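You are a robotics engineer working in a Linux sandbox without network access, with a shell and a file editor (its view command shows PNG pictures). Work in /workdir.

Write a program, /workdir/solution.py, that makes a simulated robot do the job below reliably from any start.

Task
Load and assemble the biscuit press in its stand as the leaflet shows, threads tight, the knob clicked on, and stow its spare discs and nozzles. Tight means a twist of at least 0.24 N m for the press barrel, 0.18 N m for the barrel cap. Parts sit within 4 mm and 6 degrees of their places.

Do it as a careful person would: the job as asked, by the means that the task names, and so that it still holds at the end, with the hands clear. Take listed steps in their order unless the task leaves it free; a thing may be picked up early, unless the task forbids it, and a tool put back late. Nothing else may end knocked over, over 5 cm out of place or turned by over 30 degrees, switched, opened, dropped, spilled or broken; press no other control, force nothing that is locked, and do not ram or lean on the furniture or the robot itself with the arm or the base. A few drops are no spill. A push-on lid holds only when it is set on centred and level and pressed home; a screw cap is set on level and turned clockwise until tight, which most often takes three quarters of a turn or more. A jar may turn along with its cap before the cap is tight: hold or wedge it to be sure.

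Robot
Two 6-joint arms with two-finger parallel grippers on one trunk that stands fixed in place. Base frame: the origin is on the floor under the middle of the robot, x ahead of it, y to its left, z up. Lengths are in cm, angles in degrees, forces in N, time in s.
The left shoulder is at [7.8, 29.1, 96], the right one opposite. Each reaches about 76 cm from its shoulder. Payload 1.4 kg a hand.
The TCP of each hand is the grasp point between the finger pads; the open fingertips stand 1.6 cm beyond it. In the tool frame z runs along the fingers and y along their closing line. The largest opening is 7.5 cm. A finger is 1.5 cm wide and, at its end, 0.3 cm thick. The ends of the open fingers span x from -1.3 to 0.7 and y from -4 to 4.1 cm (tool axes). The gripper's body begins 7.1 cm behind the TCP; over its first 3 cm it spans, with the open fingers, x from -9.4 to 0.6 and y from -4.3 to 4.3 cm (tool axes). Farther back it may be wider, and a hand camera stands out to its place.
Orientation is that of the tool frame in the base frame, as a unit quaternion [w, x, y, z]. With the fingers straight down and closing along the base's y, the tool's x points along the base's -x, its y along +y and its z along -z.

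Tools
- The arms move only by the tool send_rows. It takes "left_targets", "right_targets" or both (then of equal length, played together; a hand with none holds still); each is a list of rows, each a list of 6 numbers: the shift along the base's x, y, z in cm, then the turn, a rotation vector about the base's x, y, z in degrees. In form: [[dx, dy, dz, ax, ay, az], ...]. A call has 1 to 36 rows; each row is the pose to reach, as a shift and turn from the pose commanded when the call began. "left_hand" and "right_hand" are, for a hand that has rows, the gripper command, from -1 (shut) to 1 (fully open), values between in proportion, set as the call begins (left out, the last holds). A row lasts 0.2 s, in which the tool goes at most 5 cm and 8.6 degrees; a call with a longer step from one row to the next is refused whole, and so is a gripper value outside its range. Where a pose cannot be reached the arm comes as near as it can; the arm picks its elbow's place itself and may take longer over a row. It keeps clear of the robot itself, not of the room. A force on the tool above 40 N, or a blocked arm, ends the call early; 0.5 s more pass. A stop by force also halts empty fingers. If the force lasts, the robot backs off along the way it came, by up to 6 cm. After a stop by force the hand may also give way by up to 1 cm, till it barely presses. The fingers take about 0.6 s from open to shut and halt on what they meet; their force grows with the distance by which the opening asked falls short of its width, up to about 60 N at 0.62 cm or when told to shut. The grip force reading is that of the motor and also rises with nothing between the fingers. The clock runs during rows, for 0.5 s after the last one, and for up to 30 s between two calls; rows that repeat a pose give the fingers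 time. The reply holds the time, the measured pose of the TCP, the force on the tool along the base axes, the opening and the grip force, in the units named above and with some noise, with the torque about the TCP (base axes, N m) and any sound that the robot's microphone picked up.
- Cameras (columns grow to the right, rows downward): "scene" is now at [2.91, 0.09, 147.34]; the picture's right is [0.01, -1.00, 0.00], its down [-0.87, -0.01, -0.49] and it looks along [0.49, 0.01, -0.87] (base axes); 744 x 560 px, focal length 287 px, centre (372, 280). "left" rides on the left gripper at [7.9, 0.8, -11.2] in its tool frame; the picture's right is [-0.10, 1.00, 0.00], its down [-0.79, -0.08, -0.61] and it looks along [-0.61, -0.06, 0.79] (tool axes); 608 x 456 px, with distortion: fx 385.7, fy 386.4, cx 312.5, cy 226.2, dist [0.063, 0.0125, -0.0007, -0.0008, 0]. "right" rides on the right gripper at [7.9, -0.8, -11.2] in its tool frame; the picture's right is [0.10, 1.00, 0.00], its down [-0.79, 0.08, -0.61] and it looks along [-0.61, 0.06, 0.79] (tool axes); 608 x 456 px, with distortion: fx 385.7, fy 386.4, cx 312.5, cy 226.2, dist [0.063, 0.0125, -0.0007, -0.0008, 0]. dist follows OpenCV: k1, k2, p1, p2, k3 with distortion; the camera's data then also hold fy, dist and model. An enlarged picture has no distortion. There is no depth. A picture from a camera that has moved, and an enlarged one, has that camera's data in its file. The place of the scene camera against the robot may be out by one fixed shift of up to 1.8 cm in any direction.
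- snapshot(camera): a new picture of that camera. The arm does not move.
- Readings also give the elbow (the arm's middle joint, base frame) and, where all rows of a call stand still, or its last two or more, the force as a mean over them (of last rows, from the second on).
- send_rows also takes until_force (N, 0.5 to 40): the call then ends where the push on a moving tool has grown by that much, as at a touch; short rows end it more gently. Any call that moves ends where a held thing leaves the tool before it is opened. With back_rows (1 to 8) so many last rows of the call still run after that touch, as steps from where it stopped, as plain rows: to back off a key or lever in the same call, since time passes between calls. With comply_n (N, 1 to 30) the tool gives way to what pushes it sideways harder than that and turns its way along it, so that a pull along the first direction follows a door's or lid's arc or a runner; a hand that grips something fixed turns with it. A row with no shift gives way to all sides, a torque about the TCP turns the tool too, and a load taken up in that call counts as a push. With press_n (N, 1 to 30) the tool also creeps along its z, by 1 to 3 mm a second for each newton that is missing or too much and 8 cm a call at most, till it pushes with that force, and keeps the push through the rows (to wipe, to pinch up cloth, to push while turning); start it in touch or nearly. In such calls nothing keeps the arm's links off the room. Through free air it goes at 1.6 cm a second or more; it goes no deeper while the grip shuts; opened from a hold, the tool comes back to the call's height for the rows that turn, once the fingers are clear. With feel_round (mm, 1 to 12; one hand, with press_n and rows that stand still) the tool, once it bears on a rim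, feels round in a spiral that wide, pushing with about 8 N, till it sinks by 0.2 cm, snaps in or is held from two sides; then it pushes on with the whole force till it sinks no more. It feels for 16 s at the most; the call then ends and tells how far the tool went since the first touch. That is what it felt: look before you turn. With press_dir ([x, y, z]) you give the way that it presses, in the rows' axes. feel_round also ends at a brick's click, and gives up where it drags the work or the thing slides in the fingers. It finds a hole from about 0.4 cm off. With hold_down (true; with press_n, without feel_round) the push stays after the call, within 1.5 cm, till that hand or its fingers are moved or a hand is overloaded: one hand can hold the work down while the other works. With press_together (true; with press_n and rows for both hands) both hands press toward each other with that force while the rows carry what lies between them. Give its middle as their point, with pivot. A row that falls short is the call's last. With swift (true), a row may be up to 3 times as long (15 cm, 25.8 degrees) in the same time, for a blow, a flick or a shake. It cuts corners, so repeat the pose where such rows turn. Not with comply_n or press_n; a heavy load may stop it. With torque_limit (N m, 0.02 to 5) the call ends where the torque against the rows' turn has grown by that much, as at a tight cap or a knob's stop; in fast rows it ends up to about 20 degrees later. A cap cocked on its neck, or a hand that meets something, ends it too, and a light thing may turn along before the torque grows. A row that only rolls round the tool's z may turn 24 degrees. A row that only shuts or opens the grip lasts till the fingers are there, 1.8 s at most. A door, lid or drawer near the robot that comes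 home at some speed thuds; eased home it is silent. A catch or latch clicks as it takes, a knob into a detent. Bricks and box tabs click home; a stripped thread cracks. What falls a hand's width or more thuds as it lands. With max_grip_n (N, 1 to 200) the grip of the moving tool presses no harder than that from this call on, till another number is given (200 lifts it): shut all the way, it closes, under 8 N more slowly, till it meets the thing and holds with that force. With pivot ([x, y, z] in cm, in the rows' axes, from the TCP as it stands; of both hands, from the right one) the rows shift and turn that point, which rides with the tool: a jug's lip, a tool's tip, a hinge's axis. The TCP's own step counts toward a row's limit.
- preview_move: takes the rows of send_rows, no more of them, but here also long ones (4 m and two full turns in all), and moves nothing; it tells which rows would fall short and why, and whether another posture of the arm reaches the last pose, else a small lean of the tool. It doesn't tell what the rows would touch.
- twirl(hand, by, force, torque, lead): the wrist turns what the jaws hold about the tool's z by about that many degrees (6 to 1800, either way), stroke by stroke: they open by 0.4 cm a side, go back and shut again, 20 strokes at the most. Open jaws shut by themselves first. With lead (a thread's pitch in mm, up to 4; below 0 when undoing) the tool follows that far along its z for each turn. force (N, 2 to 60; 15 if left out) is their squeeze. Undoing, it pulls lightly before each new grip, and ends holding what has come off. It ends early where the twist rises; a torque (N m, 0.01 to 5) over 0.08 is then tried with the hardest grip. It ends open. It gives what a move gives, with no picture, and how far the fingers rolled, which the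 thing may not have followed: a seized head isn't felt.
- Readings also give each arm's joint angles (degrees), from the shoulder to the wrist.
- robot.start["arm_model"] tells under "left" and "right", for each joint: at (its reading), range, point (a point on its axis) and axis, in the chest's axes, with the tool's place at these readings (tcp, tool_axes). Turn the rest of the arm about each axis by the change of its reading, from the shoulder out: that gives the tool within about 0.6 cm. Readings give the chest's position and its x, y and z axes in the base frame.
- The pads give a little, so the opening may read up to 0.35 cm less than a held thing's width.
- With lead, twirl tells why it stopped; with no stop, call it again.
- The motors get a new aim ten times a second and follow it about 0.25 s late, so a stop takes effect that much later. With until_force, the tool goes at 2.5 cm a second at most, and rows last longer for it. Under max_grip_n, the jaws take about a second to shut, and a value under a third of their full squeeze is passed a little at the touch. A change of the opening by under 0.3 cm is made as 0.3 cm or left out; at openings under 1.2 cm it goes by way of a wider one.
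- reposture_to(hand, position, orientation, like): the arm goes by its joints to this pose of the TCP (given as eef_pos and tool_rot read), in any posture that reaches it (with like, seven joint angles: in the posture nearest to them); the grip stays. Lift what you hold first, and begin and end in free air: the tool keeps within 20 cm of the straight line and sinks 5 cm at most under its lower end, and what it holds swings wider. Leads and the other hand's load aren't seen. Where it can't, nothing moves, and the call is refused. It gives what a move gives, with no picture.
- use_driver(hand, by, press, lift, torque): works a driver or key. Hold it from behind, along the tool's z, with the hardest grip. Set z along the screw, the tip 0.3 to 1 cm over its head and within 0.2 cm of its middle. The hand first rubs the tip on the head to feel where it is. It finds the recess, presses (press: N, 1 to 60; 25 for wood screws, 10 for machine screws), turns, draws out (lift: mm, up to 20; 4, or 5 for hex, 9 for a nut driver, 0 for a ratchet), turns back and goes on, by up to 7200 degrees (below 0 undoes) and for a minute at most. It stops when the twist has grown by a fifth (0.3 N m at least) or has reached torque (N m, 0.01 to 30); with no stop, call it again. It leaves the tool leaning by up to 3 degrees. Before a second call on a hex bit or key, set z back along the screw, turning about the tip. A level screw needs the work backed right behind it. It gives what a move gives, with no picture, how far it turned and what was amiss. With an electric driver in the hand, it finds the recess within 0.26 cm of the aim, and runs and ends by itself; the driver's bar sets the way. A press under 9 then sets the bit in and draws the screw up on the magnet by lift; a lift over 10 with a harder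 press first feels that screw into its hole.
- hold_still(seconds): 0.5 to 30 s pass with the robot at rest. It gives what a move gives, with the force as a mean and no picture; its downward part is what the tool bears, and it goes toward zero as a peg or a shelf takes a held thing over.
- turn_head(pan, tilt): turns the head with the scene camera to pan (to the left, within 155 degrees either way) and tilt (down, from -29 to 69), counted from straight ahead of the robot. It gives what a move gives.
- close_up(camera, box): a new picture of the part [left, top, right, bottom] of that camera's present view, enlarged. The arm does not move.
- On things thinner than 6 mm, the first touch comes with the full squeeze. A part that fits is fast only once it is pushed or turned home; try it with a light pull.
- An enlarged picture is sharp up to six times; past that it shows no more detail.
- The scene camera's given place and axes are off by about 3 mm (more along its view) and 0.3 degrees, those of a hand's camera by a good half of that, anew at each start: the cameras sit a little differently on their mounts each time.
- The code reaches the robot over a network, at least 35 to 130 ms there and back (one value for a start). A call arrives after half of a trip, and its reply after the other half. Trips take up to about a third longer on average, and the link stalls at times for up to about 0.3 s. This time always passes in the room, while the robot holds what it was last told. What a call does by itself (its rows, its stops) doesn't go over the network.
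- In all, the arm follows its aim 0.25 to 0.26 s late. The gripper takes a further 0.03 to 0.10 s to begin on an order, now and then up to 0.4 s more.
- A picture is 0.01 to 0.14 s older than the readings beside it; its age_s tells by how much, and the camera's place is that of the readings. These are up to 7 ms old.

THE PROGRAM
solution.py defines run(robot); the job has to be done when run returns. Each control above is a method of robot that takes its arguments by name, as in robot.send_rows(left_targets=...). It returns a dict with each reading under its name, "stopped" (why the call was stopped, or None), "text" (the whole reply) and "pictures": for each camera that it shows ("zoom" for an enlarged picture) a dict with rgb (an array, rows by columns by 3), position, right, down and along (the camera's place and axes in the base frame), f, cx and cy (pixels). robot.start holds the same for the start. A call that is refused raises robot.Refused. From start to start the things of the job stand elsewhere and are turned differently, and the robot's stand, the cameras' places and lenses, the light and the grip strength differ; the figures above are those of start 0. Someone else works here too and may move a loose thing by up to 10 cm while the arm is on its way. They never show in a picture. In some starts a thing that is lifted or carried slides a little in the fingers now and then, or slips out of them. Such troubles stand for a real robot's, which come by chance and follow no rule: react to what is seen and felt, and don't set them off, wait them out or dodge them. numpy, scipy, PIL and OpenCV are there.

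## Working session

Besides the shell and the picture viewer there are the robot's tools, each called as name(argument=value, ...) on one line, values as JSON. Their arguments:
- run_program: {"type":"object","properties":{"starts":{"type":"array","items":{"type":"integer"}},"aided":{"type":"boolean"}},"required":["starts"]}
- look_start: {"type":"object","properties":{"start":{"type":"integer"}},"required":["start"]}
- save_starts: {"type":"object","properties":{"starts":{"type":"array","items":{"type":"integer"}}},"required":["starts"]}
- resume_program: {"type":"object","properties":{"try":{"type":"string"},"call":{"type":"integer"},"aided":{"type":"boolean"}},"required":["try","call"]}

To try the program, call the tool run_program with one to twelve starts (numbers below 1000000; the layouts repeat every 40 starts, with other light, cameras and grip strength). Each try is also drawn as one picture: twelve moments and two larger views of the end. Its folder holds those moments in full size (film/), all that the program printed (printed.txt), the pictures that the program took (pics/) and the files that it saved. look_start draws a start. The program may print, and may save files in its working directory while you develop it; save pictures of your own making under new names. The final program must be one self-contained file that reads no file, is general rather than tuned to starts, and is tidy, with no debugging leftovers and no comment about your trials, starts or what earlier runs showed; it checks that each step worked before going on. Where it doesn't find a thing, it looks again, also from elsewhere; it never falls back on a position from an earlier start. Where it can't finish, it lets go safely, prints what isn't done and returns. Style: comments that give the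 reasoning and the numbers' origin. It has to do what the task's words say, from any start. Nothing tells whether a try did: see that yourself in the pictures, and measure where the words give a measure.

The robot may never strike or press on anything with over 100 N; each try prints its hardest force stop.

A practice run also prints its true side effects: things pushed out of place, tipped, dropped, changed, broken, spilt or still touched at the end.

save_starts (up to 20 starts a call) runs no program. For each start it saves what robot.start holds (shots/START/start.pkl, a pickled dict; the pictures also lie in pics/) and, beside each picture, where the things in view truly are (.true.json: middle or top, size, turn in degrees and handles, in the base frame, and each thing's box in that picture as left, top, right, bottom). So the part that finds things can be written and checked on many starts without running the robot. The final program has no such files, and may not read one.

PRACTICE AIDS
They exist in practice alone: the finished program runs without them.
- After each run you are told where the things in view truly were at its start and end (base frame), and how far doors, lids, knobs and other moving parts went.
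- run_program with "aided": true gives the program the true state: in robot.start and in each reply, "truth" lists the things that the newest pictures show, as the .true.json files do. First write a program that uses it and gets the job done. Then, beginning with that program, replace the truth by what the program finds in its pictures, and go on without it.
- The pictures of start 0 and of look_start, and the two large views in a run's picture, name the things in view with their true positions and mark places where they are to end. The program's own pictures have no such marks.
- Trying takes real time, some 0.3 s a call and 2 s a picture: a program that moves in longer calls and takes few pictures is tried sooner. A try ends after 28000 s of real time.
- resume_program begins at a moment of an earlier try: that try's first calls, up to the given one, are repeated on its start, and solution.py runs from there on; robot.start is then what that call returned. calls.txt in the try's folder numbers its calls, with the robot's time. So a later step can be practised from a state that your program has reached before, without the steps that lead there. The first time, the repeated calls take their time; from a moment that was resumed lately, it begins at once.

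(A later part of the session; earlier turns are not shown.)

```bash
cd /workdir; cat src/e_arm.py; cat dev/dbg.py dev/exp11.py dev/log.sh
```

```text
# ---------------------------------------------------------------------------
# Arms. Moves are planned in joint angles, because the joints' friction and the
# errors of their readings both belong to single joints.
# ---------------------------------------------------------------------------

# Link lengths and joint ranges as robot.start["arm_model"] gives them.
UPPER_ARM, FOREARM, WRIST, HAND = 26.4, np.array([24.5, 0, 6]), 7.4, np.array([4.4, 0, 16.63])
LOWEST = np.array([-148, -88, 2, -88, 2, -118.0])
HIGHEST = np.array([173, 118, 175, 88, 178, 118.0])
DOWN = np.diag([-1.0, 1, -1])
PARKED = np.array([-45, 0, 95, 80, 90, 0.0])    # swung outward, clear of the head camera's view of the table
# Friction makes each joint stop this many degrees short of its aim, moving up and moving down.
DRAG = np.array([[0.35, 1.55, 0.75, 1.2, 1.05, 0.85], [0.35, 1.75, 1.45, 1.15, 1.05, 0.85]])
STIFFNESS = np.array([1.4, 1.4, 1.4, 0.42, 0.175, 0.175])       # N m for each degree that a joint trails its aim
FULL_OPENING = 7.5
TIP = np.array([0, 0, 1.6])     # midway between the fingertips' ends, in the tool frame
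TIP_CORNERS = TIP + np.outer((-0.69, 0.69), X)


class Failure(Exception):
    """A step did not work out."""


class Stopped(Failure):
    """The robot ended a move early."""


class Link:
    """The robot, with its latest readings at hand."""

    def __init__(self, robot):
        self.robot, self.reading = robot, dict(robot.start)

    def call(self, control, **arguments):
        try:
            reply = getattr(self.robot, control)(**arguments)
        except self.robot.Refused as refusal:
            raise Failure(f"the robot refused a call: {refusal}") from refusal
        self.reading.update(reply)
        return reply


class Arm:
    def __init__(self, link, name):
        self.link, self.name, self.side = link, name, 1 if name == "right" else -1
        self.base = np.array(link.reading["chest position"]) + (6, -30 * self.side, 0)
        self.aim, self.drag = self.joints, DRAG.copy()
        shot, q = link.reading["pictures"][name], self.read("tool_rot")
        self.mount = inv(pose(self.read("eef_pos"), Rotation.from_quat(np.roll(q, -1)).as_matrix())) @ camera_pose(shot)
        self.mount_doubt = spread(0.16, 0.15)
        # What the readings miss: an offset for each joint, a shift of the whole arm against the
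        # head camera, and a small remainder that holds only near the posture of the last picture.
        self.error = np.zeros(15)
        self.doubt = np.diag(np.r_[[2.5] * 6, [1.0] * 3, [0.15] * 3, [0.3] * 3] ** 2)
        self.looked_from = self.joints
        self.load, self.hold = None, None       # the part in the hand, and its pose in the tool frame
        self.taken_from, self.held_width = None, 0.0

    def read(self, key):
        return np.array(self.link.reading[f"{self.name}_{key}"], float)

    @property
    def joints(self):
        return np.delete(self.read("joint angles"), 2)

    @property
    def opening(self):
        return float(self.read("opening"))

    @property
    def touches(self):
        """Whether the hand bears on something. In free air the upward force reads within 1.2 N of zero."""
        return self.read("contact_force")[2] > 1.6

    @property
    def has_lost_load(self):
        return self.load is not None and (self.opening < self.held_width / 2 or self.read("finger_force") < 1)

    def support(self):
        """The upward force on the hand, as a mean over a short rest."""
        self.play([self.aim] * 4)
        return self.read("mean force")[2]

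    def chain(self, q):
        """Elbow, wrist and tool pose for joint angles (or an array of them), taken at face value."""
        q0, q1, q2, q3, q4, q5 = np.moveaxis(q, -1, 0)
        turret = about(2, self.side * q0)
        elbow = self.base + turret @ (2 * X) + turret @ about(1, q1) @ (UPPER_ARM * Z)
        wrist = elbow + turret @ about(1, q1 + q2 - 90) @ FOREARM
        pitch = turret @ about(1, q1 + q2 + q3 - 180)
        R = pitch @ about(0, self.side * (90 - q4)) @ about(2, -self.side * q5) @ DOWN
        return elbow, wrist, pose(wrist - pitch @ (WRIST * Z) + R @ HAND, R)

    def tool(self, q=None, error=None):
        """Where the tool truly is at these readings."""
        q, error = self.joints if q is None else q, self.error if error is None else error
        return nudged(self.chain(q + error[:6])[2], np.r_[error[6:9], 0, 0, 0] + error[9:])

    def solve(self, T):
        """The readings at which the tool truly is at T (NaN out of reach); undoes tool()."""
        T = nudged(T, -np.r_[self.error[6:9], 0, 0, 0] - self.error[9:])
        x, y, z = np.moveaxis(T[..., :3, 3] - T[..., :3, :3] @ HAND - self.base, -1, 0)
        azimuth = np.degrees(np.arctan2(y, x))
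        M = about(2, -azimuth) @ T[..., :3, :3] @ DOWN
        pitch, roll = np.arctan2(M[..., 0, 2], M[..., 2, 2]), np.arctan2(M[..., 1, 0], M[..., 1, 1])
        out, up = np.hypot(x, y) - 2 + WRIST * np.sin(pitch), z + WRIST * np.cos(pitch)
        span, forearm = np.hypot(out, up), norm(FOREARM)
        with np.errstate(invalid="ignore"):
            q1 = np.arctan2(out, up) - np.arccos((UPPER_ARM ** 2 + span ** 2 - forearm ** 2) / (2 * UPPER_ARM * span))
            q2 = np.arccos((span ** 2 - UPPER_ARM ** 2 - forearm ** 2) / (2 * UPPER_ARM * forearm))
        q2 = q2 + np.arctan2(FOREARM[2], FOREARM[0])
        q4 = np.pi / 2 + self.side * np.arcsin(np.clip(M[..., 1, 2], -1, 1))
        q = [self.side * np.radians(azimuth), q1, q2, pitch + np.pi - q1 - q2, q4, -self.side * roll]
        return np.degrees(np.stack(q, -1)) - self.error[:6]

    # -- learning the errors from pictures --

    def camera(self):
        """The hand camera's pose, its covariance, and how the pose depends on the errors."""
        kept = np.exp(-norm((self.joints - self.looked_from) / (40, 40, 40, 60, 60, 120)))
        fade = np.r_[np.ones(9), np.full(6, kept)]
        self.error, self.doubt = self.error * fade, self.doubt * np.outer(fade, fade)
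        self.doubt[9:, 9:] += spread(0.15, 0.3) * (1 - kept ** 2) + spread(0.02, 0.04)
        self.looked_from = self.joints
        T = self.tool() @ self.mount
        H = np.array([step_between(T, self.tool(error=self.error + 0.01 * e) @ self.mount) for e in np.eye(15)]).T * 100
        return T, H @ self.doubt @ H.T, H

    def learn(self, expected, found, found_covariance):
        T, covariance, H = expected
        gain = self.doubt @ H.T @ np.linalg.inv(covariance)
        self.error = self.error + gain @ step_between(T, found)
        self.doubt = self.doubt - gain @ (covariance - found_covariance) @ gain.T

    # -- moving --

    def play(self, aims, opening=None, **options):
        """Sends joint aims as rows, with more rows between them where a step would be too long."""
        if opening is not None:
            options[f"{self.name}_hand"] = float(np.clip(2 * opening / FULL_OPENING - 1, -1, 1))
        # A row may be 5 cm and 8.6 degrees long. A load is carried at half that speed, so it doesn't fly far if it slips.
        rows, last, longest = [], self.aim, (2.3, 6) if self.load else (4.5, 8)
        for aim in aims:
            tenths = self.chain(np.linspace(last, aim, 11))[2]
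            steps = np.array([step_between(a, b) for a, b in zip(tenths, tenths[1:])]) * 10
            count = int(max(norm(steps[:, :3], axis=1).max() / longest[0], norm(steps[:, 3:], axis=1).max() / longest[1])) + 1
            rows += list(np.linspace(last, aim, count + 1)[1:])
            last = aim
        for first in range(0, len(rows), 36):
            start, batch = self.chain(self.aim)[2], np.array(rows[first:first + 36])
            targets = [step_between(start, T).tolist() for T in self.chain(batch)[2]]
            reply = self.link.call("send_rows", **{f"{self.name}_targets": targets}, **options)
            self.aim = batch[-1]
            if reply["stopped"]:
                self.reset_aim()
                raise Stopped(f"the {self.name} arm was stopped: {reply['stopped']}")
        return reply

    def reset_aim(self):
        """Rows count from the commanded pose, which gets uncertain by a stop or a row that falls short; this commands a known one."""
        self.aim = self.joints
        T = self.chain(self.aim)[2]
        with suppress(Failure):
            self.link.call("reposture_to", hand=self.name, position=T[:3, 3].tolist(), like=self.read("joint angles").tolist(),
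                           orientation=np.roll(Rotation.from_matrix(T[:3, :3]).as_quat(), 1).tolist())

    def lead(self, direction):
        """How far ahead of the joints the aim has to be for them to move that way."""
        return np.where(direction > 0, self.drag[0], self.drag[1]) * np.sign(direction)

    def rest(self, q):
        """The aim in the middle of the friction's dead band, where the joints stick firmly at q."""
        return q + (self.drag[0] - self.drag[1]) / 2

    def strain(self, q, force):
        """How far the aim has to lie beyond the joint angles q for the TCP to push with a force."""
        levers = np.degrees(self.chain(q + 0.01 * np.eye(6))[2][:, :3, 3] - self.chain(q)[2][:3, 3])       # in metres
        return levers @ force / STIFFNESS

    def hardest_push(self, q):
        """The downward force at which the aim leads the TCP by 13 cm; not much later the arm counts as blocked."""
        return 13 * 20 / norm((self.chain(q + self.strain(q, -20 * Z))[2] - self.chain(q)[2])[:3, 3])

    def bear_down(self, path, force, **options):
        """Takes the joints from the first point of a path through the others, pushing straight down, and keeps the push."""
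        aims = [q + self.lead(np.sign(q - before)) + self.strain(q, -force * Z) for before, q in zip(path, path[1:])]
        return self.play(aims + aims[-1:] * 2, **options)

    def follow(self, path, **options):
        """Takes the joints through a path, each led by its drag in the direction that it moves.
        What the joints miss at its end corrects the drag for the next move, unless something holds them up."""
        aims, at, way = [], self.joints, np.zeros(6)
        for q in path:
            moving = np.abs(q - at) > 0.06
            way = np.where(moving, np.sign(q - at), way)
            lead = np.where(way == 0, self.rest(np.zeros(6)), self.lead(way))
            if not aims:
                aims.append(at + lead)
            at = np.where(moving, q, at)
            aims.append(at + lead)
        reply = self.play(aims + [aims[-1]] * 2 + [self.rest(at)], **options)
        if self.has_lost_load:
            raise Failure(f"the {self.load.name} has slipped out of the fingers")
        if not self.touches:
            short = np.clip((at - self.joints) * way, -0.4, 0.4)
            self.drag = np.clip(self.drag + 0.6 * short * np.array([way > 0, way < 0]), 0.4 * DRAG, 1.3 * DRAG + 0.3)
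        return reply

    def line(self, T, pitch=1.5, **options):
        """Takes the tool straight to T, by pitch (cm) a row."""
        start = self.tool()
        step = step_between(start, T)
        count = int(max(norm(step[:3]) / pitch, norm(step[3:]) / 5)) + 1
        path = self.solve(np.array([nudged(start, step * (k + 1) / count) for k in range(count)]))
        if np.isnan(path).any():
            raise Failure(f"the {self.name} arm cannot reach that far")
        return self.follow(path, **options)

    def by_wrist(self, q, point, goal):
        """q with the wrist's joints changed so that a point of the tool comes over goal, at much the same height."""
        def place(joints):
            return apply(self.tool(joints), point) * (1, 1, 0.6)
        J = np.array([place(q + e) - place(q) for e in np.eye(6)[3:]]).T
        miss = np.r_[goal[:2] - place(q)[:2], 0]
        return q + np.r_[0, 0, 0, np.linalg.solve(J.T @ J + np.diag([0.002, 0.002, 0.02]), J.T @ miss)]

    def settle(self, T, point=TIP, tolerance=(0.06, 0.12)):
        """Creeps up on T until a point of the tool is within tolerance, sideways and in height. The big joints
        move in jerks of a millimetre or two, so the last bit is left to the wrist."""
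        goal = apply(T, point)
        for _ in range(7):
            miss = goal - apply(self.tool(), point)
            if norm(miss[:2]) > 0.3 or abs(miss[2]) > tolerance[1] or norm(step_between(self.tool(), T)[3:]) > 1.2:
                self.line(T)
            elif norm(miss[:2]) > tolerance[0]:
                self.follow([self.by_wrist(self.joints, point, goal)])
            else:
                return
        if norm(goal - apply(self.tool(), point)) > 0.8:
            self.reset_aim()
            raise Failure(f"the {self.name} hand does not get where it should")

    def set_fingers(self, opening, force=200):
        self.play([self.aim] * (7 if opening == 0 or force < 8 else 3), opening, max_grip_n=force)

# ---- development wrappers ----
import pickle,time,os,traceback,sys,glob
exec(open('/workdir/dev/draw.py').read())
np.set_printoptions(precision=2,suppress=True,linewidth=200)
LOGF=open('dbg.txt','w'); CALLS=[0]; W=[None]; FITS=[]; TIMES={}; T0=time.time()
_print=print
def dbg(*a): _print(f'[{CALLS[0]}]',*a,file=LOGF,flush=True)
_call=Link.call
def call(self,control,**k):
    t0=time.time(); r=_call(self,control,**k); TIMES[control]=TIMES.get(control,np.zeros(2))+(1,time.time()-t0)
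    if control!='preview_move': CALLS[0]+=1
    if r.get('stopped') or 'sound' in r.get('text','').lower() or 'hear' in r.get('text','').lower(): dbg('TEXT',control,r.get('stopped'),[l for l in r['text'].split('\n') if not l.startswith(('left_','right_','chest','head','t:'))])
    return r
Link.call=call
def wrapfit(name):
    f=getattr(World,name)
    def g(self,arm,picture,*a,**k):
        del FITS[:]; n=0; r=f(self,arm,picture,*a,**k)
        ft=(TRK[0] if name!='sight_fingers' else FITS[-1]) if FITS else None
        if ft is not None:
            dbg(' ',name,getattr(ft.body,'name','dough' if name=='sight_load' else '?'),bool(r),f'sc {ft.score:.2f} '+'/'.join(f'{x.score:.2f}' for x in FITS)+f' col {ft.colour_share(0):.2f} seen {ft.seen:.0f} cam',ft.state[:6],'body',ft.state[6:])
            if name!='sight_fingers':
                cv2.imwrite(f'ov/{CALLS[0]:04d}.png',np.asarray(picture.shot['rgb'])[...,::-1])
                pickle.dump(dict(shot={k:v for k,v in picture.shot.items() if k!='rgb'},hue=self.hues[arm.name],start=ft.start,prior=ft.prior,state=ft.state,score=ft.score,truth=self.link.reading.get('truth'),stand=self.stand.pose,result=(bool(r),ft.body.pose),name=getattr(ft.body,'name','dough'),held=ft.body.held,opening=arm.opening,
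                    others=[(getattr(b,'name','hand'),b.pose,b.held) for b in ft.others]),open(f"ov/{CALLS[0]:04d}_{len(picture.__dict__.get('dbgfits',[]))}.pkl",'wb'))
            picture.__dict__.setdefault('dbgfits',[]).append(ft)
            cv2.imwrite(f'ov/{CALLS[0]:04d}_{arm.name[0]}.jpg',overlay(picture.dbgfits,1.5,crop=False)[...,::-1])
        del FITS[:]
        return r
    setattr(World,name,g)
os.makedirs('ov',exist_ok=True)
_refine=Fit.refine
def refine(self):
    _refine(self); FITS.append(self); del FITS[:-40]; return self
Fit.refine=refine
TRK=[None]; _track=track
def track(*a,**k):
    TRK[0]=_track(*a,**k); return TRK[0]
wrapfit('sight'); wrapfit('sight_fingers'); wrapfit('sight_load')
VERB=[False]; JV=[False]; FOL=open('follows.pkl','wb')
_follow=Arm.follow
def follow(self,path,*a,**k):
    q0=self.joints; d0=self.drag.copy(); r=_follow(self,path,*a,**k)
    pickle.dump(dict(c=CALLS[0],arm=self.name,q0=q0,path=np.array(path),q=self.joints,drag=d0,F=self.read('contact_force'),load=self.load.name if self.load else None),FOL); FOL.flush()
    if VERB[0]: dbg('   follow at',(self.tool()@self.hold)[:3,3] if self.load else apply(self.tool(),TIP),'miss',step_between(self.tool(),self.tool(path[-1])),'F',self.read('contact_force'))
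    if JV[0]: dbg('   J want',path[-1]-q0,'miss',path[-1]-self.joints,'drag',self.drag[0],self.drag[1])
    return r
Arm.follow=follow
_settle=Arm.settle
def settle(self,T,point=TIP,*a,**k):
    c=CALLS[0]; _settle(self,T,point,*a,**k); dbg('  settle',CALLS[0]-c,'calls, miss',apply(T,point)-apply(self.tool(),point),step_between(self.tool(),T)[3:])
Arm.settle=settle
_sf=Arm.set_fingers
def sf(self,o,*a,**k):
    _sf(self,o,*a,**k); dbg('  fingers',o,'->',self.opening,self.read('finger_force'))
Arm.set_fingers=sf
def save(w,tag):
    st=dict(calls=CALLS[0],hues=w.hues,room={k:v for k,v in w.room.__dict__.items() if k not in('parts','busy')},overview=(w.overview.shot,w.overview.table_hue),
        parts={n:{k:(v.name if k=='carrier' and v else v) for k,v in p.__dict__.items() if k in('pose','seat','held','carrier','laid_out','done','not_at','leads')} for n,p in w.parts.items()},
        arms=[{k:(v.name if k=='load' and v else v) for k,v in a.__dict__.items() if k!='link'} for a in w.arms],
        extra={k:v for k,v in w.__dict__.items() if isinstance(v,(int,float,set,bool,np.ndarray))})
    pickle.dump(st,open(f'state_{CALLS[0]}.pkl','wb')); dbg('SAVED',tag)
def restore(cls,robot,path):
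    st=pickle.load(open(path,'rb'))
    pics=robot.start.get('pictures',{})
    for n in('left','right'): pics.setdefault(n,st['overview'][0])
    robot.start['pictures']=pics
    for k,v in (('chest position',[0.02,-0.02,96.0]),): robot.start.setdefault(k,v)
    w=cls(robot); w.hues=st['hues']; w.room.__dict__.update(st['room']); w.overview=Picture(*st['overview']); CALLS[0]=st['calls']; w.__dict__.update(st['extra'])
    for n,d in st['parts'].items(): w.parts[n].__dict__.update(d); w.parts[n].carrier=w.parts.get(d.get('carrier'))
    for a,d in zip(w.arms,st['arms']):
        a.__dict__.update(d); a.load=w.parts[d['load']] if d['load'] else None
    return w

def begin(cls,robot):
    if robot.start['t']>0:
        path=open('/workdir/dev/resume.txt').read().strip(); return restore(cls,robot,glob.glob('/workdir/runs/'+path)[0])
    w=cls(robot); w.survey(); dbg({n:(p.middle.round(1).tolist() if p.pose is not None else None) for n,p in w.parts.items()}); save(w,'survey'); return w
def tr(r,names):
    return ' '.join(f"{t['name'][-6:]}{t['centre']}y{t['yaw']:.0f}t{t['tilt']}" for t in r.get('truth',[]) if any(n in t['name'] for n in names))
def wraplog(cls,name,verb=False,show=lambda r:r):
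    f=getattr(cls,name)
    def g(self,*a,**k):
        old=VERB[0]; VERB[0]=verb or old; t=time.process_time()
        try: r=f(self,*a,**k)
        finally: VERB[0]=old
        dbg(name,show(r),f'{time.process_time()-t:.1f}s'); return r
    setattr(cls,name,g)
wraplog(Handler,'lower',True); wraplog(Job,'stroke'); wraplog(Job,'turning_range',show=lambda r:(r[0].name,angle(r[1][:3,2],-Z),r[2]))
wraplog(Job,'take',show=lambda r:(r[0].arm.name,round(r[0].cost,1),'tilt',angle((r[0].target@r[0].grip)[:3,2],-Z).round()))
_bd=Arm.bear_down
def bd(self,path,force,**k):
    r=_bd(self,path,force,**k); dbg('   bear',force,'z',self.tool()[2,3].round(2),'lag',(path[-1]-self.joints)[5].round(2),'F',self.read('contact_force'),'M',self.read('moment')); return r
Arm.bear_down=bd
def print(*a): _print(*a); dbg('PRINT',*a)
wraplog(World,'look_round',show=lambda r:{n[:6]:(p.middle.round().astype(int).tolist() if p.pose is not None else None) for n,p in W[0].parts.items() if p.seat is None}); wraplog(World,'find_missing',show=lambda r:[p.name for p in W[0].missing()]); wraplog(Job,'push_knob')
_co=Job.carry_out
def co(self,step):
    _co(self,step)
    dbg('DONE',step.name,f"t={self.link.reading['t']:.0f}",tr(self.link.reading,[step.name.split()[-1]])); save(self,step.name)
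Job.carry_out=co
_ss=Job.sight_seated
def ss(self,arm,picture,part):
    e=part.pose; del FITS[:]; r=_ss(self,arm,picture,part)
    if part.name in('dough','red disc'): cv2.imwrite(f'ov/{CALLS[0]:04d}.png',np.asarray(picture.shot['rgb'])[...,::-1])
    dbg('seated?',part.name,None if r is None else ((apply(r,Z*part.grip)-apply(e,Z*part.grip)),angle(e[:3,2],r[:3,2]).round(1)),np.array([f.score for f in FITS]) if FITS else ''); return r
Job.sight_seated=ss
_ga=Handler.gauge
def ga(self,arm):
    r=_ga(self,arm); dbg('gauge',arm.load.name,r[1],f'sc {TRK[0].score:.2f} load',(inv(self.stand.pose)@arm.load.pose)[:3,3],tr(self.link.reading,[arm.load.name.split()[-1]]+['end ring']*(arm.load.name=='barrel'))); return r
Handler.gauge=ga
wraplog(Arm,'support')
_sk=World.seek
def sk(self,part):
    if not part.leads: return
    L=np.array(part.leads); t=time.process_time(); _sk(self,part)
    dbg('SEEK',part.name,L.round().tolist(),'->',None if part.pose is None else (part.middle.round(1).tolist(),'tilt',round(part.tilt),'hd',round(heading(part.pose[:3,2]))),f'{time.process_time()-t:.0f}s',tr(self.link.reading,[part.name.split()[-1]])); save(self,'seek')
World.seek=sk
_sfa=search_fallen
def search_fallen(picture,part,room,bodies,place=None):
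    t=time.process_time(); fits=list(_sfa(picture,part,room,bodies,place)); best=sorted(fits,key=lambda f:-merit(f,part))[:3]
    dbg('  fallen',part.name,f'{time.process_time()-t:.0f}s',[(round(merit(f,part),2),round(f.score,2),apply(f.pose,Z*part.height/2).round(1).tolist(),round(angle(f.pose[:3,2],Z))) for f in best])
    k=f'ov/{CALLS[0]:04d}_f{len(glob.glob(f"ov/{CALLS[0]:04d}_f*.pk"))}'
    pickle.dump(dict(shot=picture.shot,hue=picture.table_hue,pose=picture.pose,part=part.name,place=place,truth=W[0].link.reading.get('truth'),room={k:v for k,v in room.__dict__.items() if k not in('parts','busy')},
        poses={n:p.pose for n,p in room.parts.items()},hand=[(b.solids[0].material,b.pose) for b in bodies if b.held],opening=[a.opening for a in W[0].arms]),open(k+'.pk','wb')) if not picture.shot['f']>500 or best else 0
    if best: cv2.imwrite(k+'.jpg',overlay(best[:1],1.5,crop=False)[...,::-1])
    return fits
_run=run; _Job=Job
def run(robot):
    global Job
    def make(robot):
        w=W[0]=begin(_Job,robot); w.survey=lambda:None; return w
    Job=make
    try: _run(robot)
    except Exception: dbg(traceback.format_exc())
    dbg('TIMES',{k:v.round().tolist() for k,v in TIMES.items()},'cpu',round(time.process_time()),'wall',round(time.time()-T0))
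    if W[0]:
        try:
            r=W[0].link.call('snapshot',camera='scene'); cv2.imwrite('end.png',np.asarray(W[0].enlarged(W[0].stand.middle+(4,0,0),(12,16)).shot['rgb'])[...,::-1])
        except Exception: pass
#!/bin/bash
# log.sh RUN [from to] : brief or full dbg log
f=$(ls -d /workdir/runs/$(printf %03d $1)_*${S:+start$S} | head -1)/dbg.txt
if [ -z "$2" ]; then grep -v -e '   bear' -e 'follow at' -e '  sight' -e '  settle' -e '  fingers' -e ' J want' -e '^  File' -e '^    ' -e SAVED $f | sed 's/np.float64//g' | cut -c1-220
else awk -F'[][]' -v a=$2 -v b=$3 '($2>=a&&$2<=b)' $f | sed 's/np.float64//g; s/  */ /g' | cut -c1-200; fi
```

```bash
cd /workdir; for s in 53 54 49; do echo == $s; f=$(ls -d runs/062_start$s)/dbg.txt; grep -n -E 'stroke|turning_range|TEXT|DONE (barrel|cap)|   bear 12' $f | sed 's/np.float64//g; s/  */ /g' | cut -d: -f2- | cut -c1-170 | grep -B7 -A1 -E 'DONE' ; done
```

```text
== 53
[196] TEXT send_rows stopped in row 11 (right hand): the torque grew by the amount asked; the commanded pose is now the measured one ["right joints allow a turn about the
[198] bear 12.0 z 85.41 lag 3.91 F [-4.6 -2.7 11.6] M [-0.09 0.21 0.81]
[198] stroke ((49.68889481568789), (0.7100000000000001)) 0.0s
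[219] turning_range ('right', (0.00011459665254114654), 180.0) 0.1s
[229] TEXT send_rows stopped in row 4 (right hand): the torque grew by the amount asked; the commanded pose is now the measured one ["right joints allow a turn about the 
[231] bear 12.0 z 85.59 lag 4.18 F [-3.1 -2. 12.3] M [ 0.02 -0.26 0.74]
[231] stroke ((12.089691308523982), (0.6699999999999999)) 0.0s
[235] DONE barrel t=498 barrel[45.0, -6.9, 81.0]y62t0 el cap[40.4, 16.7, 73.7]y-86t0
[462] turning_range ('right', (7.500000000870506), 180.0) 0.1s
--
[511] stroke (180.0, (0.265)) 0.0s
[517] bear 12.0 z 87.27 lag 1.31 F [-3.4 -4.5 11.8] M [ 0.05 -0.11 0.32]
[518] bear 12.0 z 87.27 lag 1.73 F [-1.4 -3.4 11.4] M [0.05 0. 0.39]
[519] bear 12.0 z 87.33 lag 1.75 F [-3.7 -1.7 11.7] M [0.03 0.06 0.38]
[520] bear 12.0 z 87.31 lag 1.76 F [-1.4 -1.7 12.3] M [0.05 0.1 0.38]
[521] bear 12.0 z 87.31 lag 2.77 F [-2.1 0. 12. ] M [-0.13 0.23 0.47]
[521] stroke (12.5, (0.385)) 0.1s
[525] DONE cap t=1038 el cap[45.0, -6.9, 85.8]y-143t0
[592] TEXT send_rows None ["right joints allow a turn about the tool's z of: [20.0, -220.0]", 'heard: snap']
== 54
[203] bear 12.0 z 85.69 lag -0.22 F [ 3.2 -3.1 10.1] M [ 0.12 -0.15 0.04]
[203] stroke (180.0, (-0.030000000000000006)) 0.0s
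[210] bear 12.0 z 85.57 lag -0.31 F [ 2.8 -3.5 9.4] M [ 0.13 -0.16 0.09]
[210] stroke (180.0, (0.01999999999999999)) 0.0s
[218] TEXT send_rows stopped in row 6 (left hand): the torque grew by the amount asked; the commanded pose is now the measured one ["left joints allow a turn about the to
[220] bear 12.0 z 85.41 lag -4.29 F [-0.7 -0.8 11.6] M [0.05 0.01 0.81]
[220] stroke ((25.307378128443247), (0.74)) 0.0s
[224] DONE barrel t=462 barrel[45.9, 1.9, 81.0]y58t0 el cap[28.2, 26.7, 73.7]y86t0
[346] turning_range ('left', (15.000000000427692), 170.0) 0.1s
--
[383] bear 12.0 z 87.13 lag -0.41 F [-6.2 2. 10.3] M [-0.05 -0.22 0.09]
[383] stroke (170.0, (0.009999999999999995)) 0.0s
[389] bear 12.0 z 87.07 lag -0.24 F [-4.8 1.8 11.2] M [ 0. -0.27 0.12]
[389] stroke (170.0, (0.035)) 0.0s
[395] TEXT send_rows stopped in row 15 (left hand): the torque grew by the amount asked; the commanded pose is now the measured one ["left joints allow a turn about the t
[397] bear 12.0 z 87.22 lag -3.82 F [ 0.6 -3.3 10. ] M [ 0.14 -0.07 0.57]
[397] stroke ((76.77100136971796), (0.48)) 0.0s
[404] DONE cap t=842 el cap[45.7, 2.1, 85.8]y-35t0
[477] TEXT send_rows None ["right joints allow a turn about the tool's z of: [20.0, -160.0]", 'heard: snap']
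== 49
[221] bear 12.0 z 86.16 lag -0.02 F [ 3.1 -2.3 8.4] M [ 0.14 -0.15 0.07]
[221] stroke (180.0, (-0.01999999999999999)) 0.0s
[228] bear 12.0 z 86.2 lag -0.17 F [ 3.9 -3.1 9.5] M [ 0.19 -0.18 0.11]
[228] stroke (180.0, (0.03)) 0.0s
[234] TEXT send_rows stopped in row 6 (left hand): the torque grew by the amount asked; the commanded pose is now the measured one ["left joints allow a turn about the to
[236] bear 12.0 z 86.01 lag -3.96 F [-3.6 1. 11.4] M [ 0.3 -0.03 0.8 ]
[236] stroke ((26.130848341450417), (0.7100000000000001)) 0.0s
[240] DONE barrel t=485 barrel[43.5, 3.8, 81.0]y-175t0 el cap[31.3, 34.1, 73.7]y106t0
[345] turning_range ('left', (7.500000000870506), 180.0) 0.1s
--
[399] bear 12.0 z 87.87 lag -1.99 F [ 3.9 -3.4 9.3] M [ 0.09 -0.14 0.35]
[399] stroke (180.0, (0.26)) 0.0s
[406] bear 12.0 z 87.71 lag -1.77 F [-4.2 1.4 10.3] M [-0.09 -0.07 0.35]
[407] bear 12.0 z 87.77 lag -1.8 F [-4. 2.2 10.9] M [-0.07 -0.1 0.36]
[408] bear 12.0 z 87.77 lag -1.72 F [-5.3 1.9 11.2] M [-0.08 -0.1 0.38]
[409] bear 12.0 z 87.74 lag -2.74 F [-4.8 0.1 10.9] M [ 0.03 -0.06 0.59]
[409] stroke (10.0, (0.5)) 0.0s
[414] DONE cap t=840 el cap[43.5, 3.8, 85.8]y-20t0
[477] TEXT send_rows None ["right joints allow a turn about the tool's z of: [30.0, -160.0]", 'heard: snap']
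```

```bash
cd /workdir; cat src/i_handle.py
```

```text
# ---------------------------------------------------------------------------
# Handling: picking a part up, and setting it down or into its place.
# ---------------------------------------------------------------------------

HOVER = 4.0         # a hand stops this far above its work to look


def spiral(count, pitch):
    """The shift for a further try at a hole. The tries spread evenly, like the seeds in a sunflower."""
    return about(2, 137.5 * count) @ X * pitch * np.sqrt(count)


class Grasp:
    """One way to move a part: the arm, the tool's pose in the part's frame, the opening that the part
    asks for, and the part's pose where it is let go."""

    def __init__(self, arm, grip, width, target, cost):
        self.arm, self.grip, self.width, self.target, self.cost = arm, grip, width, target, cost


class Handler(World):
    def grip_costs(self, arm, poses, grips, opening, rise, bodies):
        """What each grip costs on a part at each pose, there and on the way up from there."""
        tools, balls = poses[:, None] @ grips, hand_balls(opening)
        costs = self.room.cost(arm, tools, balls, bodies) + (angle_from_down(tools[..., :3, 2]) / 31) ** 2
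        for height in (1.5, rise):
            fine = np.isfinite(costs)
            above = drawn_up(tools[fine], height)
            blind = self.room.open_view(arm, above, tools[fine][:, :3, 3]) < 8
            costs[fine] += 0.4 * self.room.cost(arm, above, balls, bodies) + 1.5 * blind
        return costs

    def plan(self, part, source, targets, rise, choice, target_costs=0.0):
        """The best grasp that takes a part from the source pose to one of the targets by one of a choice of grips,
        or None. The part's symmetry leaves the hand's direction free at either end, so each is chosen by itself."""
        (grips, costs, width), alike = choice, likenesses(part)
        sources, ends = source @ alike, (np.array(targets)[:, None] @ alike).reshape(-1, 4, 4)
        best, others = None, self.room.bodies(part)
        for arm in self.arms:
            take = self.grip_costs(arm, sources, grips, min(width + 2, FULL_OPENING), HOVER + 1, others + [Body(part.solids, source)])
            fine = np.isfinite(take)
            take[fine] += 0.4 * self.room.cost(arm, (sources[:, None] @ grips)[fine], hand_balls(width), others)      # once shut
            usable = np.isfinite(take).any(0)
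            if not usable.any():
                continue
            put = self.grip_costs(arm, ends, grips[usable], width + 0.8, rise, others)
            put += np.repeat(np.broadcast_to(target_costs, len(targets)), len(alike))[:, None]
            total = costs[usable] + take[:, usable].min(0) + put.min(0)
            k = total.argmin()
            if np.isfinite(total[k]) and (best is None or total[k] < best.cost):
                grip = grips[usable][k]
                swings = np.nan_to_num(cdist(arm.solve(sources @ grip), arm.solve(ends @ grip)))        # among equals, the shortest way
                pairs = take[:, usable][:, k, None] + put[:, k] + 0.001 * swings
                first, last = np.unravel_index(pairs.argmin(), pairs.shape)
                best = Grasp(arm, alike[first] @ grip, width, ends[last] @ inv(alike[first]), total[k])
        return best

    def free_spots(self, part):
        """Upright poses on bare table, well apart from each other and from all things."""
        room = self.room
        xy = np.stack(np.meshgrid(np.arange(24, 62, 2.0), np.arange(-36, 42, 2.0)), -1).reshape(-1, 2)
        points = np.c_[xy, np.full(len(xy), room.table + 0.3)]
        space = np.min([gaps_to(body, points, np.zeros(len(xy))) for body in room.bodies(part)] + [room.look_up(room.bare, xy)], axis=0)
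        worth = np.minimum(space - part.radius, 5) - 0.06 * norm(xy - (part.middle + self.stand.middle)[:2] / 2, axis=1)
        worth[space < part.radius + 1.2] = -np.inf
        spots = []
        while len(spots) < 14 and np.isfinite(worth.max()):
            spots.append(pose((*xy[worth.argmax()], room.table)))
            worth[norm(xy - spots[-1][:2, 3], axis=1) < 7] = -np.inf
        return spots

    def pedestal(self):
        rack = self.parts["drying block"]
        return [] if rack.pose is None else [rack.pose @ pose((*PEDESTAL, 2.2))]

    def lies_flat(self, part, T):
        """Whether a part is a disc that lies face down, and not on the pedestal, which its rim overhangs."""
        return part.height < 0.5 and abs(T[2, 2]) > 0.97 and all(norm((T - top)[:3, 3]) > 1.5 for top in self.pedestal())

    def grip_choices(self, part, T, target):
        """The kinds of grip, best first, in which a part at pose T can be set into its place."""
        lying_down = abs(T[2, 2]) < 0.7
        if self.lies_flat(part, T):
            return [flat_grips(part)]
        if abs(target[2, 2]) < 0.5:     # the pads square up a disc best by its faces
            return [face_grips(part)] * int(lying_down) + [rim_grips(part, 135)]
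        # A barrel that is held askew can't be set on its thread level enough.
        return [] if lying_down and part.name == "barrel" else [rim_grips(part, 45)]

    def stage(self, part, target, rise):
        """Stands a part upright on a free spot from which a hand can take it on to the target.
        Where no hand can do that in one go, turns it over or lays it on its side in a way that makes it possible."""
        def cost(source, end, height, choice):
            return getattr(self.plan(part, source, [end], height, choice), "cost", np.inf)

        spots = self.free_spots(part) + self.pedestal() * (part.name in ("blue disc", "yellow disc"))
        onward = np.array([cost(spot, target, rise, self.grip_choices(part, spot, target)[0]) for spot in spots])
        anyhow = flat_grips(part) if self.lies_flat(part, part.pose) else rim_grips(part, 172.5, anywhere=True)
        grasp = self.plan(part, part.pose, spots, HOVER, anyhow, onward) if spots else None
        if grasp is None and part.tilt > 120 and np.isfinite(onward).any():
            return self.turn_over(part, anyhow, np.array(spots), onward)
        sides = [(spots[k] @ upright((0, 0, 0), yaw) @ rest, k) for k in np.argsort(onward)[:5] for yaw in range(0, 360, 45)
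                 for rest in resting_poses(part) if abs(rest[2, 2]) < 0.5]
        if grasp is None and sides:
            further = [onward[k] + cost(side, spots[k], HOVER, rim_grips(part, 75, anywhere=True)) for side, k in sides]
            grasp = self.plan(part, part.pose, [side for side, _ in sides], HOVER, anyhow, np.minimum(further, 60))
        if grasp is None:
            raise Failure(f"no hand can take the {part.name} where it lies")
        self.pick(part, grasp)
        self.set_down(grasp.arm, grasp.target)

    def meeting(self, giver, taker, spots, onward):
        """Plans how one hand holds out its load, top first, for the other to stand it on one of some spots.
        Returns the load's pose in the air, the taker's grip, and the load's pose on the spot."""
        part, others, alike = giver.load, self.room.bodies(), likenesses(giver.load)
        grips, costs, width = rim_grips(part, 45)
        grips, balls, ends = grips[costs == 0], hand_balls(width + 2), (spots[:, None] @ alike).reshape(-1, 4, 4)
        put = self.grip_costs(taker, ends, grips, width + 1.6, HOVER, others) + np.repeat(onward, len(alike))[:, None]
        # The taker's fingers have to pass between the giver's.
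        gaps = np.array([[(cdist(apply(giver.hold @ spin @ grip, balls[:, :3]), balls[:, :3]) - balls[:, 3] - balls[:, 3:]).min()
                          for grip in grips] for spin in alike])
        spin, grip = np.nonzero((gaps > 0.3) & (gaps > gaps.max(0) - 0.3))
        holds = alike[spin] @ grips[grip]
        places = np.concatenate([pose((x, 4 * giver.side, self.room.table + z), about(2, yaw * giver.side) @ about(1, 90)) @ upright((0, 0, 0), np.arange(0, 360, 15))
                                 for x, z, yaw in product((30, 38), (18, 26), (60, 90, 120))])
        total = 1 / gaps[spin, grip] + put.min(0)[grip]
        for back in (pose(), pose(-6 * Z)):
            total = total + self.room.cost(giver, places @ inv(giver.hold) @ back, balls, others, 3)[:, None]
            total += self.room.cost(taker, places[:, None] @ holds @ back, balls, others, 3)
        if not np.isfinite(total).any():
            raise Failure(f"the hands cannot pass the {part.name} between them")
        place, k = np.unravel_index(total.argmin(), total.shape)
        return places[place], holds[k], ends[put[:, grip[k]].argmin()] @ inv(alike[spin[k]])

    def turn_over(self, part, choice, spots, onward):
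        """Turns over a part that lies upside down, by passing it from one hand to the other."""
        grasp = self.plan(part, part.pose, [part.pose], HOVER, choice)
        if grasp is None:
            raise Failure(f"no hand can take the {part.name} where it lies")
        self.pick(part, grasp)
        giver, taker = grasp.arm, self.other(grasp.arm)
        place, grip, spot = self.meeting(giver, taker, spots, onward)
        self.bring(giver, place @ inv(giver.hold))
        self.sight_load(giver, self.picture(giver.name))
        self.keep_still(giver)
        part.held = False       # to the other hand it is now a thing that stands in the room
        try:
            taker.set_fingers(part.width + 2)
            self.bring(taker, part.pose @ grip @ pose(-6 * Z))
            for back in (2.5, 0, 0):
                self.sight(taker, self.picture(taker.name), part, spread(0.2 + 0.1 * back, 1.5), 0.6 + 0.2 * back)
                taker.settle(part.pose @ grip @ pose(-back * Z), tolerance=(0.15, 0.2))
            self.close_on(taker, part, part.width)
            taker.taken_from = spot
        finally:
            spare = giver if taker.load else taker
            spare.load, part.held = None, True
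            self.keep_still(self.other(spare))
            spare.set_fingers(part.width + 2)
            spare.line(spare.tool() @ pose(-6 * Z), 0.8)
            self.park(spare)
            self.room.busy = {}
        self.set_down(taker, spot)

    def set_down(self, arm, target):
        part = arm.load
        self.bring(arm, lifted(target, 2.5) @ inv(arm.hold))
        self.sight_load(arm, self.picture(arm.name))
        arm.settle(lifted(target, 0.8) @ inv(arm.hold), tolerance=(0.15, 0.4))
        self.lower(arm, lifted(target, -0.3) @ inv(arm.hold))
        self.release(arm, arm.opening + 1.6, HOVER)
        part.pose = pose((*part.pose[:2, 3], target[2, 3]), target[:3, :3])

    def sight_loose(self, arm, picture, part, shift, reach):
        """Fits a part that stands free; whatever it stands on is taken to have moved with it."""
        before = part.pose
        found = self.sight(arm, picture, part, lying(shift, 8, 0.3 if part.tilt < 5 or part.name == "barrel" else 2), reach)
        for other in self.room.bodies(part):
            if part.carrier and part.carrier in (other, other.carrier):
                other.pose = pose((part.pose - before)[:3, 3] * (1, 1, 0)) @ other.pose
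        return found

    def close_in(self, part, grasp):
        """Brings the open fingers round a part, guided by the hand's camera. Tells whether a last look still shows it there."""
        arm = grasp.arm

        def hover_and_look(shift, reach):
            self.bring(arm, drawn_up(part.pose @ grasp.grip, HOVER + 1))
            return self.sight_loose(arm, self.picture(arm.name), part, shift, reach)

        arm.set_fingers(min(grasp.width + 2, FULL_OPENING))
        too_flat = angle_from_down((part.pose @ grasp.grip @ arm.mount)[:3, 2]) > 55       # no view to measure by
        if too_flat or not hover_and_look(1.0, 2.5):
            if not any(self.sight_loose(arm, picture, part, 1.0, 2.5) for picture in self.views(arm, part.middle, 24, 2)):
                part.not_at.append(part.middle)
                raise Failure(f"the {part.name} is not where it was")
            arm.set_fingers(min(grasp.width + 2, FULL_OPENING))
            hover_and_look(0.3, 0.8)
        arm.settle(drawn_up(part.pose @ grasp.grip, 2.5), tolerance=(0.15, 0.4))
        arm.line(part.pose @ grasp.grip, 0.6)
        return self.sight_loose(arm, self.picture(arm.name), part, 0.3, 0.8) or too_flat

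    def pick(self, part, grasp):
        arm = grasp.arm
        if not self.close_in(part, grasp):      # someone may just have moved it
            arm.line(drawn_up(arm.tool(), HOVER + 1), 0.8)
            self.close_in(part, grasp)
        arm.settle(part.pose @ grasp.grip, tolerance=(0.1, 0.15))
        if self.lies_flat(part, part.pose):        # its rim is only 4 mm high, so the fingertips feel for what it lies on
            self.lower(arm, lifted(part.pose @ grasp.grip, -0.25))
        self.close_on(arm, part, grasp.width)
        arm.line(drawn_up(arm.tool(), HOVER), 0.8)

    def close_on(self, arm, part, width):
        with suppress(Stopped):     # when the dough yields, the robot may take it for lost
            arm.set_fingers(part.shut, part.squeeze)
        # The pads give, so the opening reads up to 0.35 cm less than the width.
        least = 0 if part.shut else max(width - 0.4, width / 2)
        if arm.read("finger_force") < 2 or not least < arm.opening < width + 0.3:
            raise Failure(f"the fingers did not close on the {part.name}")
        # The pads centre the part between them.
        arm.hold = inv(arm.tool()) @ part.pose
        arm.hold[1, 3] -= apply(arm.hold, Z * part.grip)[1]
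        arm.load, arm.taken_from, arm.held_width = part, part.pose, arm.opening
        part.held, part.seat, part.carrier, part.laid_out = True, None, None, None

    def release(self, arm, opening, rise):
        part = arm.load
        part.pose, part.held, arm.load = arm.tool() @ arm.hold, False, None
        arm.set_fingers(min(opening, FULL_OPENING), part.squeeze)
        arm.line(drawn_up(arm.tool(), rise), 0.8)

    def lower(self, arm, tool, rim=0.0, hop=0.07):
        """Lowers the hand in short steps until it is at the pose tool or bears on something, and returns
        the height that is left. Above a rim of the given height the wrist keeps the load over its goal.
        Should it hang on that rim, it hops along a spiral: sliding would only drag the loose work along."""
        foot = arm.hold[:3, 3] if arm.load else TIP
        goal, hops, stuck, lowest = apply(tool, foot), 0, 0, np.inf
        while True:
            height = apply(arm.tool(), foot)[2] - goal[2]
            stuck, lowest = (0, height) if height < lowest - 0.1 else (stuck + 1, lowest)
            bears, inside = stuck > 1 and arm.touches or stuck > 3, height < max(rim - 0.6, 0.3)
            if height < 0.05 or bears and (inside or rim < 0.5 or hops == 6):
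                return height
            rise = -min(0.5 if inside else 0.3, height + 0.1) - 0.25 * stuck      # a stuck joint needs a longer pull
            if bears:
                hops, lowest, rise = hops + 1, np.inf, max(0.5, rim + 0.3 - height)
            wander = spiral(hops, hop)
            if inside:
                arm.line(pose(wander + Z * (height + rise)) @ tool, 0.25)
            else:
                arm.follow([arm.by_wrist(arm.solve(lifted(arm.tool(), rise)), foot, goal + wander)])

    def aim(self, arm, seat, height, receiver):
        """Brings the load over its seat at a height, correcting by what the hand's camera sees of both.
        Returns the seat, moved to where the part that receives the load is seen to be."""
        part = arm.load
        self.bring(arm, self.look_out(arm, lifted(self.stand.pose @ seat, height + 1.5) @ inv(arm.hold), seat, receiver))
        received = receiver is None or receiver.name == "barrel"        # its clear wall hardly shows from above
        for look in range(4):
            picture = self.picture(arm.name)
            if not self.sight_stand(arm, picture) and not look:
                raise Failure("the stand is not where it was")
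            if receiver:
                if self.sight(arm, picture, receiver, spread((0.05, 0.05, 0.03), (0.8, 0.8, 1) if receiver.name == "plunger" else 0.3), 0.4):
                    receiver.seat, received = inv(self.stand.pose) @ receiver.pose, True
                seat = pose(np.r_[apply(receiver.seat, Z * receiver.height)[:2], seat[2, 3]], seat[:3, :3])
            self.sight_load(arm, picture)
            target = lifted(self.stand.pose @ seat, height)
            miss = (part.pose - target)[:3, 3]
            if norm(miss[:2]) > 1.5:
                arm.line(lifted(target, 1) @ inv(arm.hold))
            arm.settle(target @ inv(arm.hold), arm.hold[:3, 3], (0.1, 0.3))
            if look and norm(miss) < 0.5:
                break
        if not received:
            raise Failure(f"the {receiver.name} is not seen in its place")
        return seat

    def gauge(self, arm):
        """Looks at the stand and the load together. Returns the picture, and whether it shows the load."""
        picture = self.picture(arm.name)
        self.sight_stand(arm, picture)
        return picture, self.sight_load(arm, picture)
```

```bash
cd /workdir; S=53 dev/log.sh 62 186 236 | grep -v 'follow at' | cut -c1-190
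```

```text
[187] sight stand True sc 0.74 0.74/0.74 col 0.91 seen 72 cam [0.02 0.01 0.01 0.06 0.03 0. ] body [-0.02 -0.07 -0. -0. -0. -0.05]
[187] settle 0 calls, miss [-0.01 -0.02 -0.01] [-0.18 -0.08 0.08]
[188] fingers 0 -> 4.39 45.1
[190] bear 12.0 z 85.73 lag 0.32 F [3.7 0.9 9.2] M [0.14 0.16 0.13]
[190] stroke (180.0, (0.04000000000000001)) 0.0s
[192] fingers 5.6000000000000005 -> 5.58 0.1
[194] sight stand True sc 0.69 0.69/0.69 col 0.91 seen 76 cam [ 0. -0.02 -0.05 0. 0.04 -0. ] body [ 0.02 0.05 0. 0. -0. -0.04]
[194] settle 0 calls, miss [-0.01 0.01 0.01] [-0. -0.01 0.04]
[195] fingers 0 -> 4.37 44.5
[196] TEXT send_rows stopped in row 11 (right hand): the torque grew by the amount asked; the commanded pose is now the measured one ["right joints allow a turn about the tool's z of: [180.0
[198] bear 12.0 z 85.41 lag 3.91 F [-4.6 -2.7 11.6] M [-0.09 0.21 0.81]
[198] stroke ((49.68889481568789), (0.7100000000000001)) 0.0s
[200] fingers 5.6000000000000005 -> 5.59 0.1
[202] sight stand False sc 0.13 0.13/0.13 col 0.63 seen 44 cam [ 0.16 0.07 0.07 0.08 -0.17 0.07] body [-0.1 -0.05 -0. -0. -0. -0.01]
[204] fingers 7.5 -> 7.5 0.0
[205] sight stand False sc 0.14 0.14/0.14 col 0.71 seen 125 cam [ 0.14 0.08 0.12 -0.3 -0.09 0.29] body [-0.07 -0.01 -0. 0. -0. -0.28]
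[207] sight stand False sc 0.19 0.19/0.19 col 0.85 seen 97 cam [ 0.12 0.11 0.05 0.3 -0.27 0.25] body [-0.05 -0.05 -0. -0. 0. -0.33]
[207] PRINT At the barrel: the barrel is not seen in its place.
[214] fallen barrel 10s [((0.18), (0.18), [32.8, -11.7, 79.1], 158), ((0.14), (0.16), [31.6, -10.9, 81.3], 19), ((0.12), (0.12), [32.4, -11.8, 78.9], 159)]
[214] fallen barrel 9s [((0.2), (0.2), [51.4, 53.9, 78.6], 139), ((0.14), (0.17), [39.1, 50.4, 77.4], 60), ((0.14), (0.15), [49.8, 51.7, 80.3], 38)]
[214] fallen barrel 9s [((0.15), (0.27), [53.6, -24.3, 78.5], 42), ((0.14), (0.19), [53.5, -23.2, 78.1], 146), ((0.09), (0.16), [49.6, -9.0, 79.0], 138)]
[214] fallen barrel 6s [((0.12), (0.16), [52.6, 54.1, 78.8], 41), ((0.09), (0.14), [60.0, 43.6, 79.1], 37), ((0.08), (0.14), [53.3, 55.4, 78.1], 59)]
[214] look_round {'stand': [43, -12, 75], 'drying': [42, -36, 75], 'saucer': [33, -6, 74], 'cap': [40, 17, 74], 'barrel': None, 'dough': [33, -6, 76], 'plunge': [50, 26, 78], 'knob': [40, 6,
[215] sight stand False sc 0.00 0.00/0.00 col 0.60 seen 0 cam [0. 0. 0. 0. 0. 0.] body [0. 0. 0. 0. 0. 0.]
[217] sight stand True sc 0.83 0.83/0.83 col 0.93 seen 94 cam [ 0.09 -0.07 -0.11 0.27 0.35 0.06] body [-0. 0.01 0. -0. -0. -0.08]
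[217] sight barrel True sc 0.43 0.43/0.43 col 0.54 seen 58 cam [-0.01 0.01 0.04 -0.03 -0.02 0.01] body [ 0.02 0.02 -0.73 0.9 0.33 0.16]
[217] seated? barrel (array([ 0.07, -0.11, -0.73]), (1.0)) 
[219] find_missing [] 0.0s
[219] turning_range ('right', (0.00011459665254114654), 180.0) 0.1s
[220] fingers 5.6000000000000005 -> 5.59 0.1
[222] sight stand True sc 0.81 0.81/0.81 col 0.93 seen 116 cam [ 0.08 0. 0.01 -0.19 0.24 -0.09] body [-0.01 0.02 -0. 0. -0. 0.21]
[223] settle 1 calls, miss [-0.11 0.08 -0.03] [ 0.2 -0.15 -0.07]
[225] sight stand True sc 0.76 0.76/0.76 col 0.92 seen 124 cam [ 0.05 -0.04 0.04 0.07 0.07 0.02] body [-0.02 0.02 -0. -0. -0. -0.01]
[227] settle 2 calls, miss [ 0. -0.07 -0.1 ] [-0.29 -0.07 -0.31]
[228] fingers 0 -> 4.37 45.0
[229] TEXT send_rows stopped in row 4 (right hand): the torque grew by the amount asked; the commanded pose is now the measured one ["right joints allow a turn about the tool's z of: [220.0,
[231] bear 12.0 z 85.59 lag 4.18 F [-3.1 -2. 12.3] M [ 0.02 -0.26 0.74]
[231] stroke ((12.089691308523982), (0.6699999999999999)) 0.0s
[233] fingers 5.6000000000000005 -> 5.58 0.1
[235] sight stand True sc 0.26 0.26/0.28 col 0.92 seen 101 cam [ 0.05 -0.06 0.04 -0.18 0.03 0.16] body [-0.02 0.08 -0. 0. -0. -0.28]
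[235] sight barrel True sc 0.34 0.34/0.34 col 0.41 seen 57 cam [-0.01 0. -0. 0.01 0. 0. ] body [ 0.07 -0.05 -0.01 -0.38 -0.01 -0.01]
[235] seated? barrel (array([ 0.07, 0.01, -0.01]), (0.4)) 
[235] DONE barrel t=498 barrel[45.0, -6.9, 81.0]y62t0 el cap[40.4, 16.7, 73.7]y-86t0
[235] SAVED barrel
```

```bash
cd /workdir; S=53 dev/log.sh 62 | awk -F'[][]' '($2>=260&&$2<=400)' | cut -c1-200
```

```text
[264] lower -0.038905015365315876 0.0s
[265] gauge dough True sc 0.51 load [-5.82 -0.21 10.95] h roll[44.8, -6.9, 86.3]y74t1
[268] seated? dough (array([0., 0., 0.]), (0.0)) 
[268] DONE dough t=554 h roll[44.9, -6.8, 78.5]y74t0
[270] find_missing [] 0.0s
[286] take ('left', (2.1), 'tilt', (30.0)) 0.5s
[328] lower 5.268586616970595 0.3s
[368] lower 5.253659977590701 0.3s
[391] lower -0.01522405614714728 0.1s
[395] seated? plunger (array([ 0.14, -0.05, -0.1 ]), (0.6)) 
[395] DONE plunger t=766 lunger[45.0, -6.9, 85.6]y-142t0 r knob[40.2, 5.7, 74.4]y-36t0
[397] find_missing [] 0.0s
```

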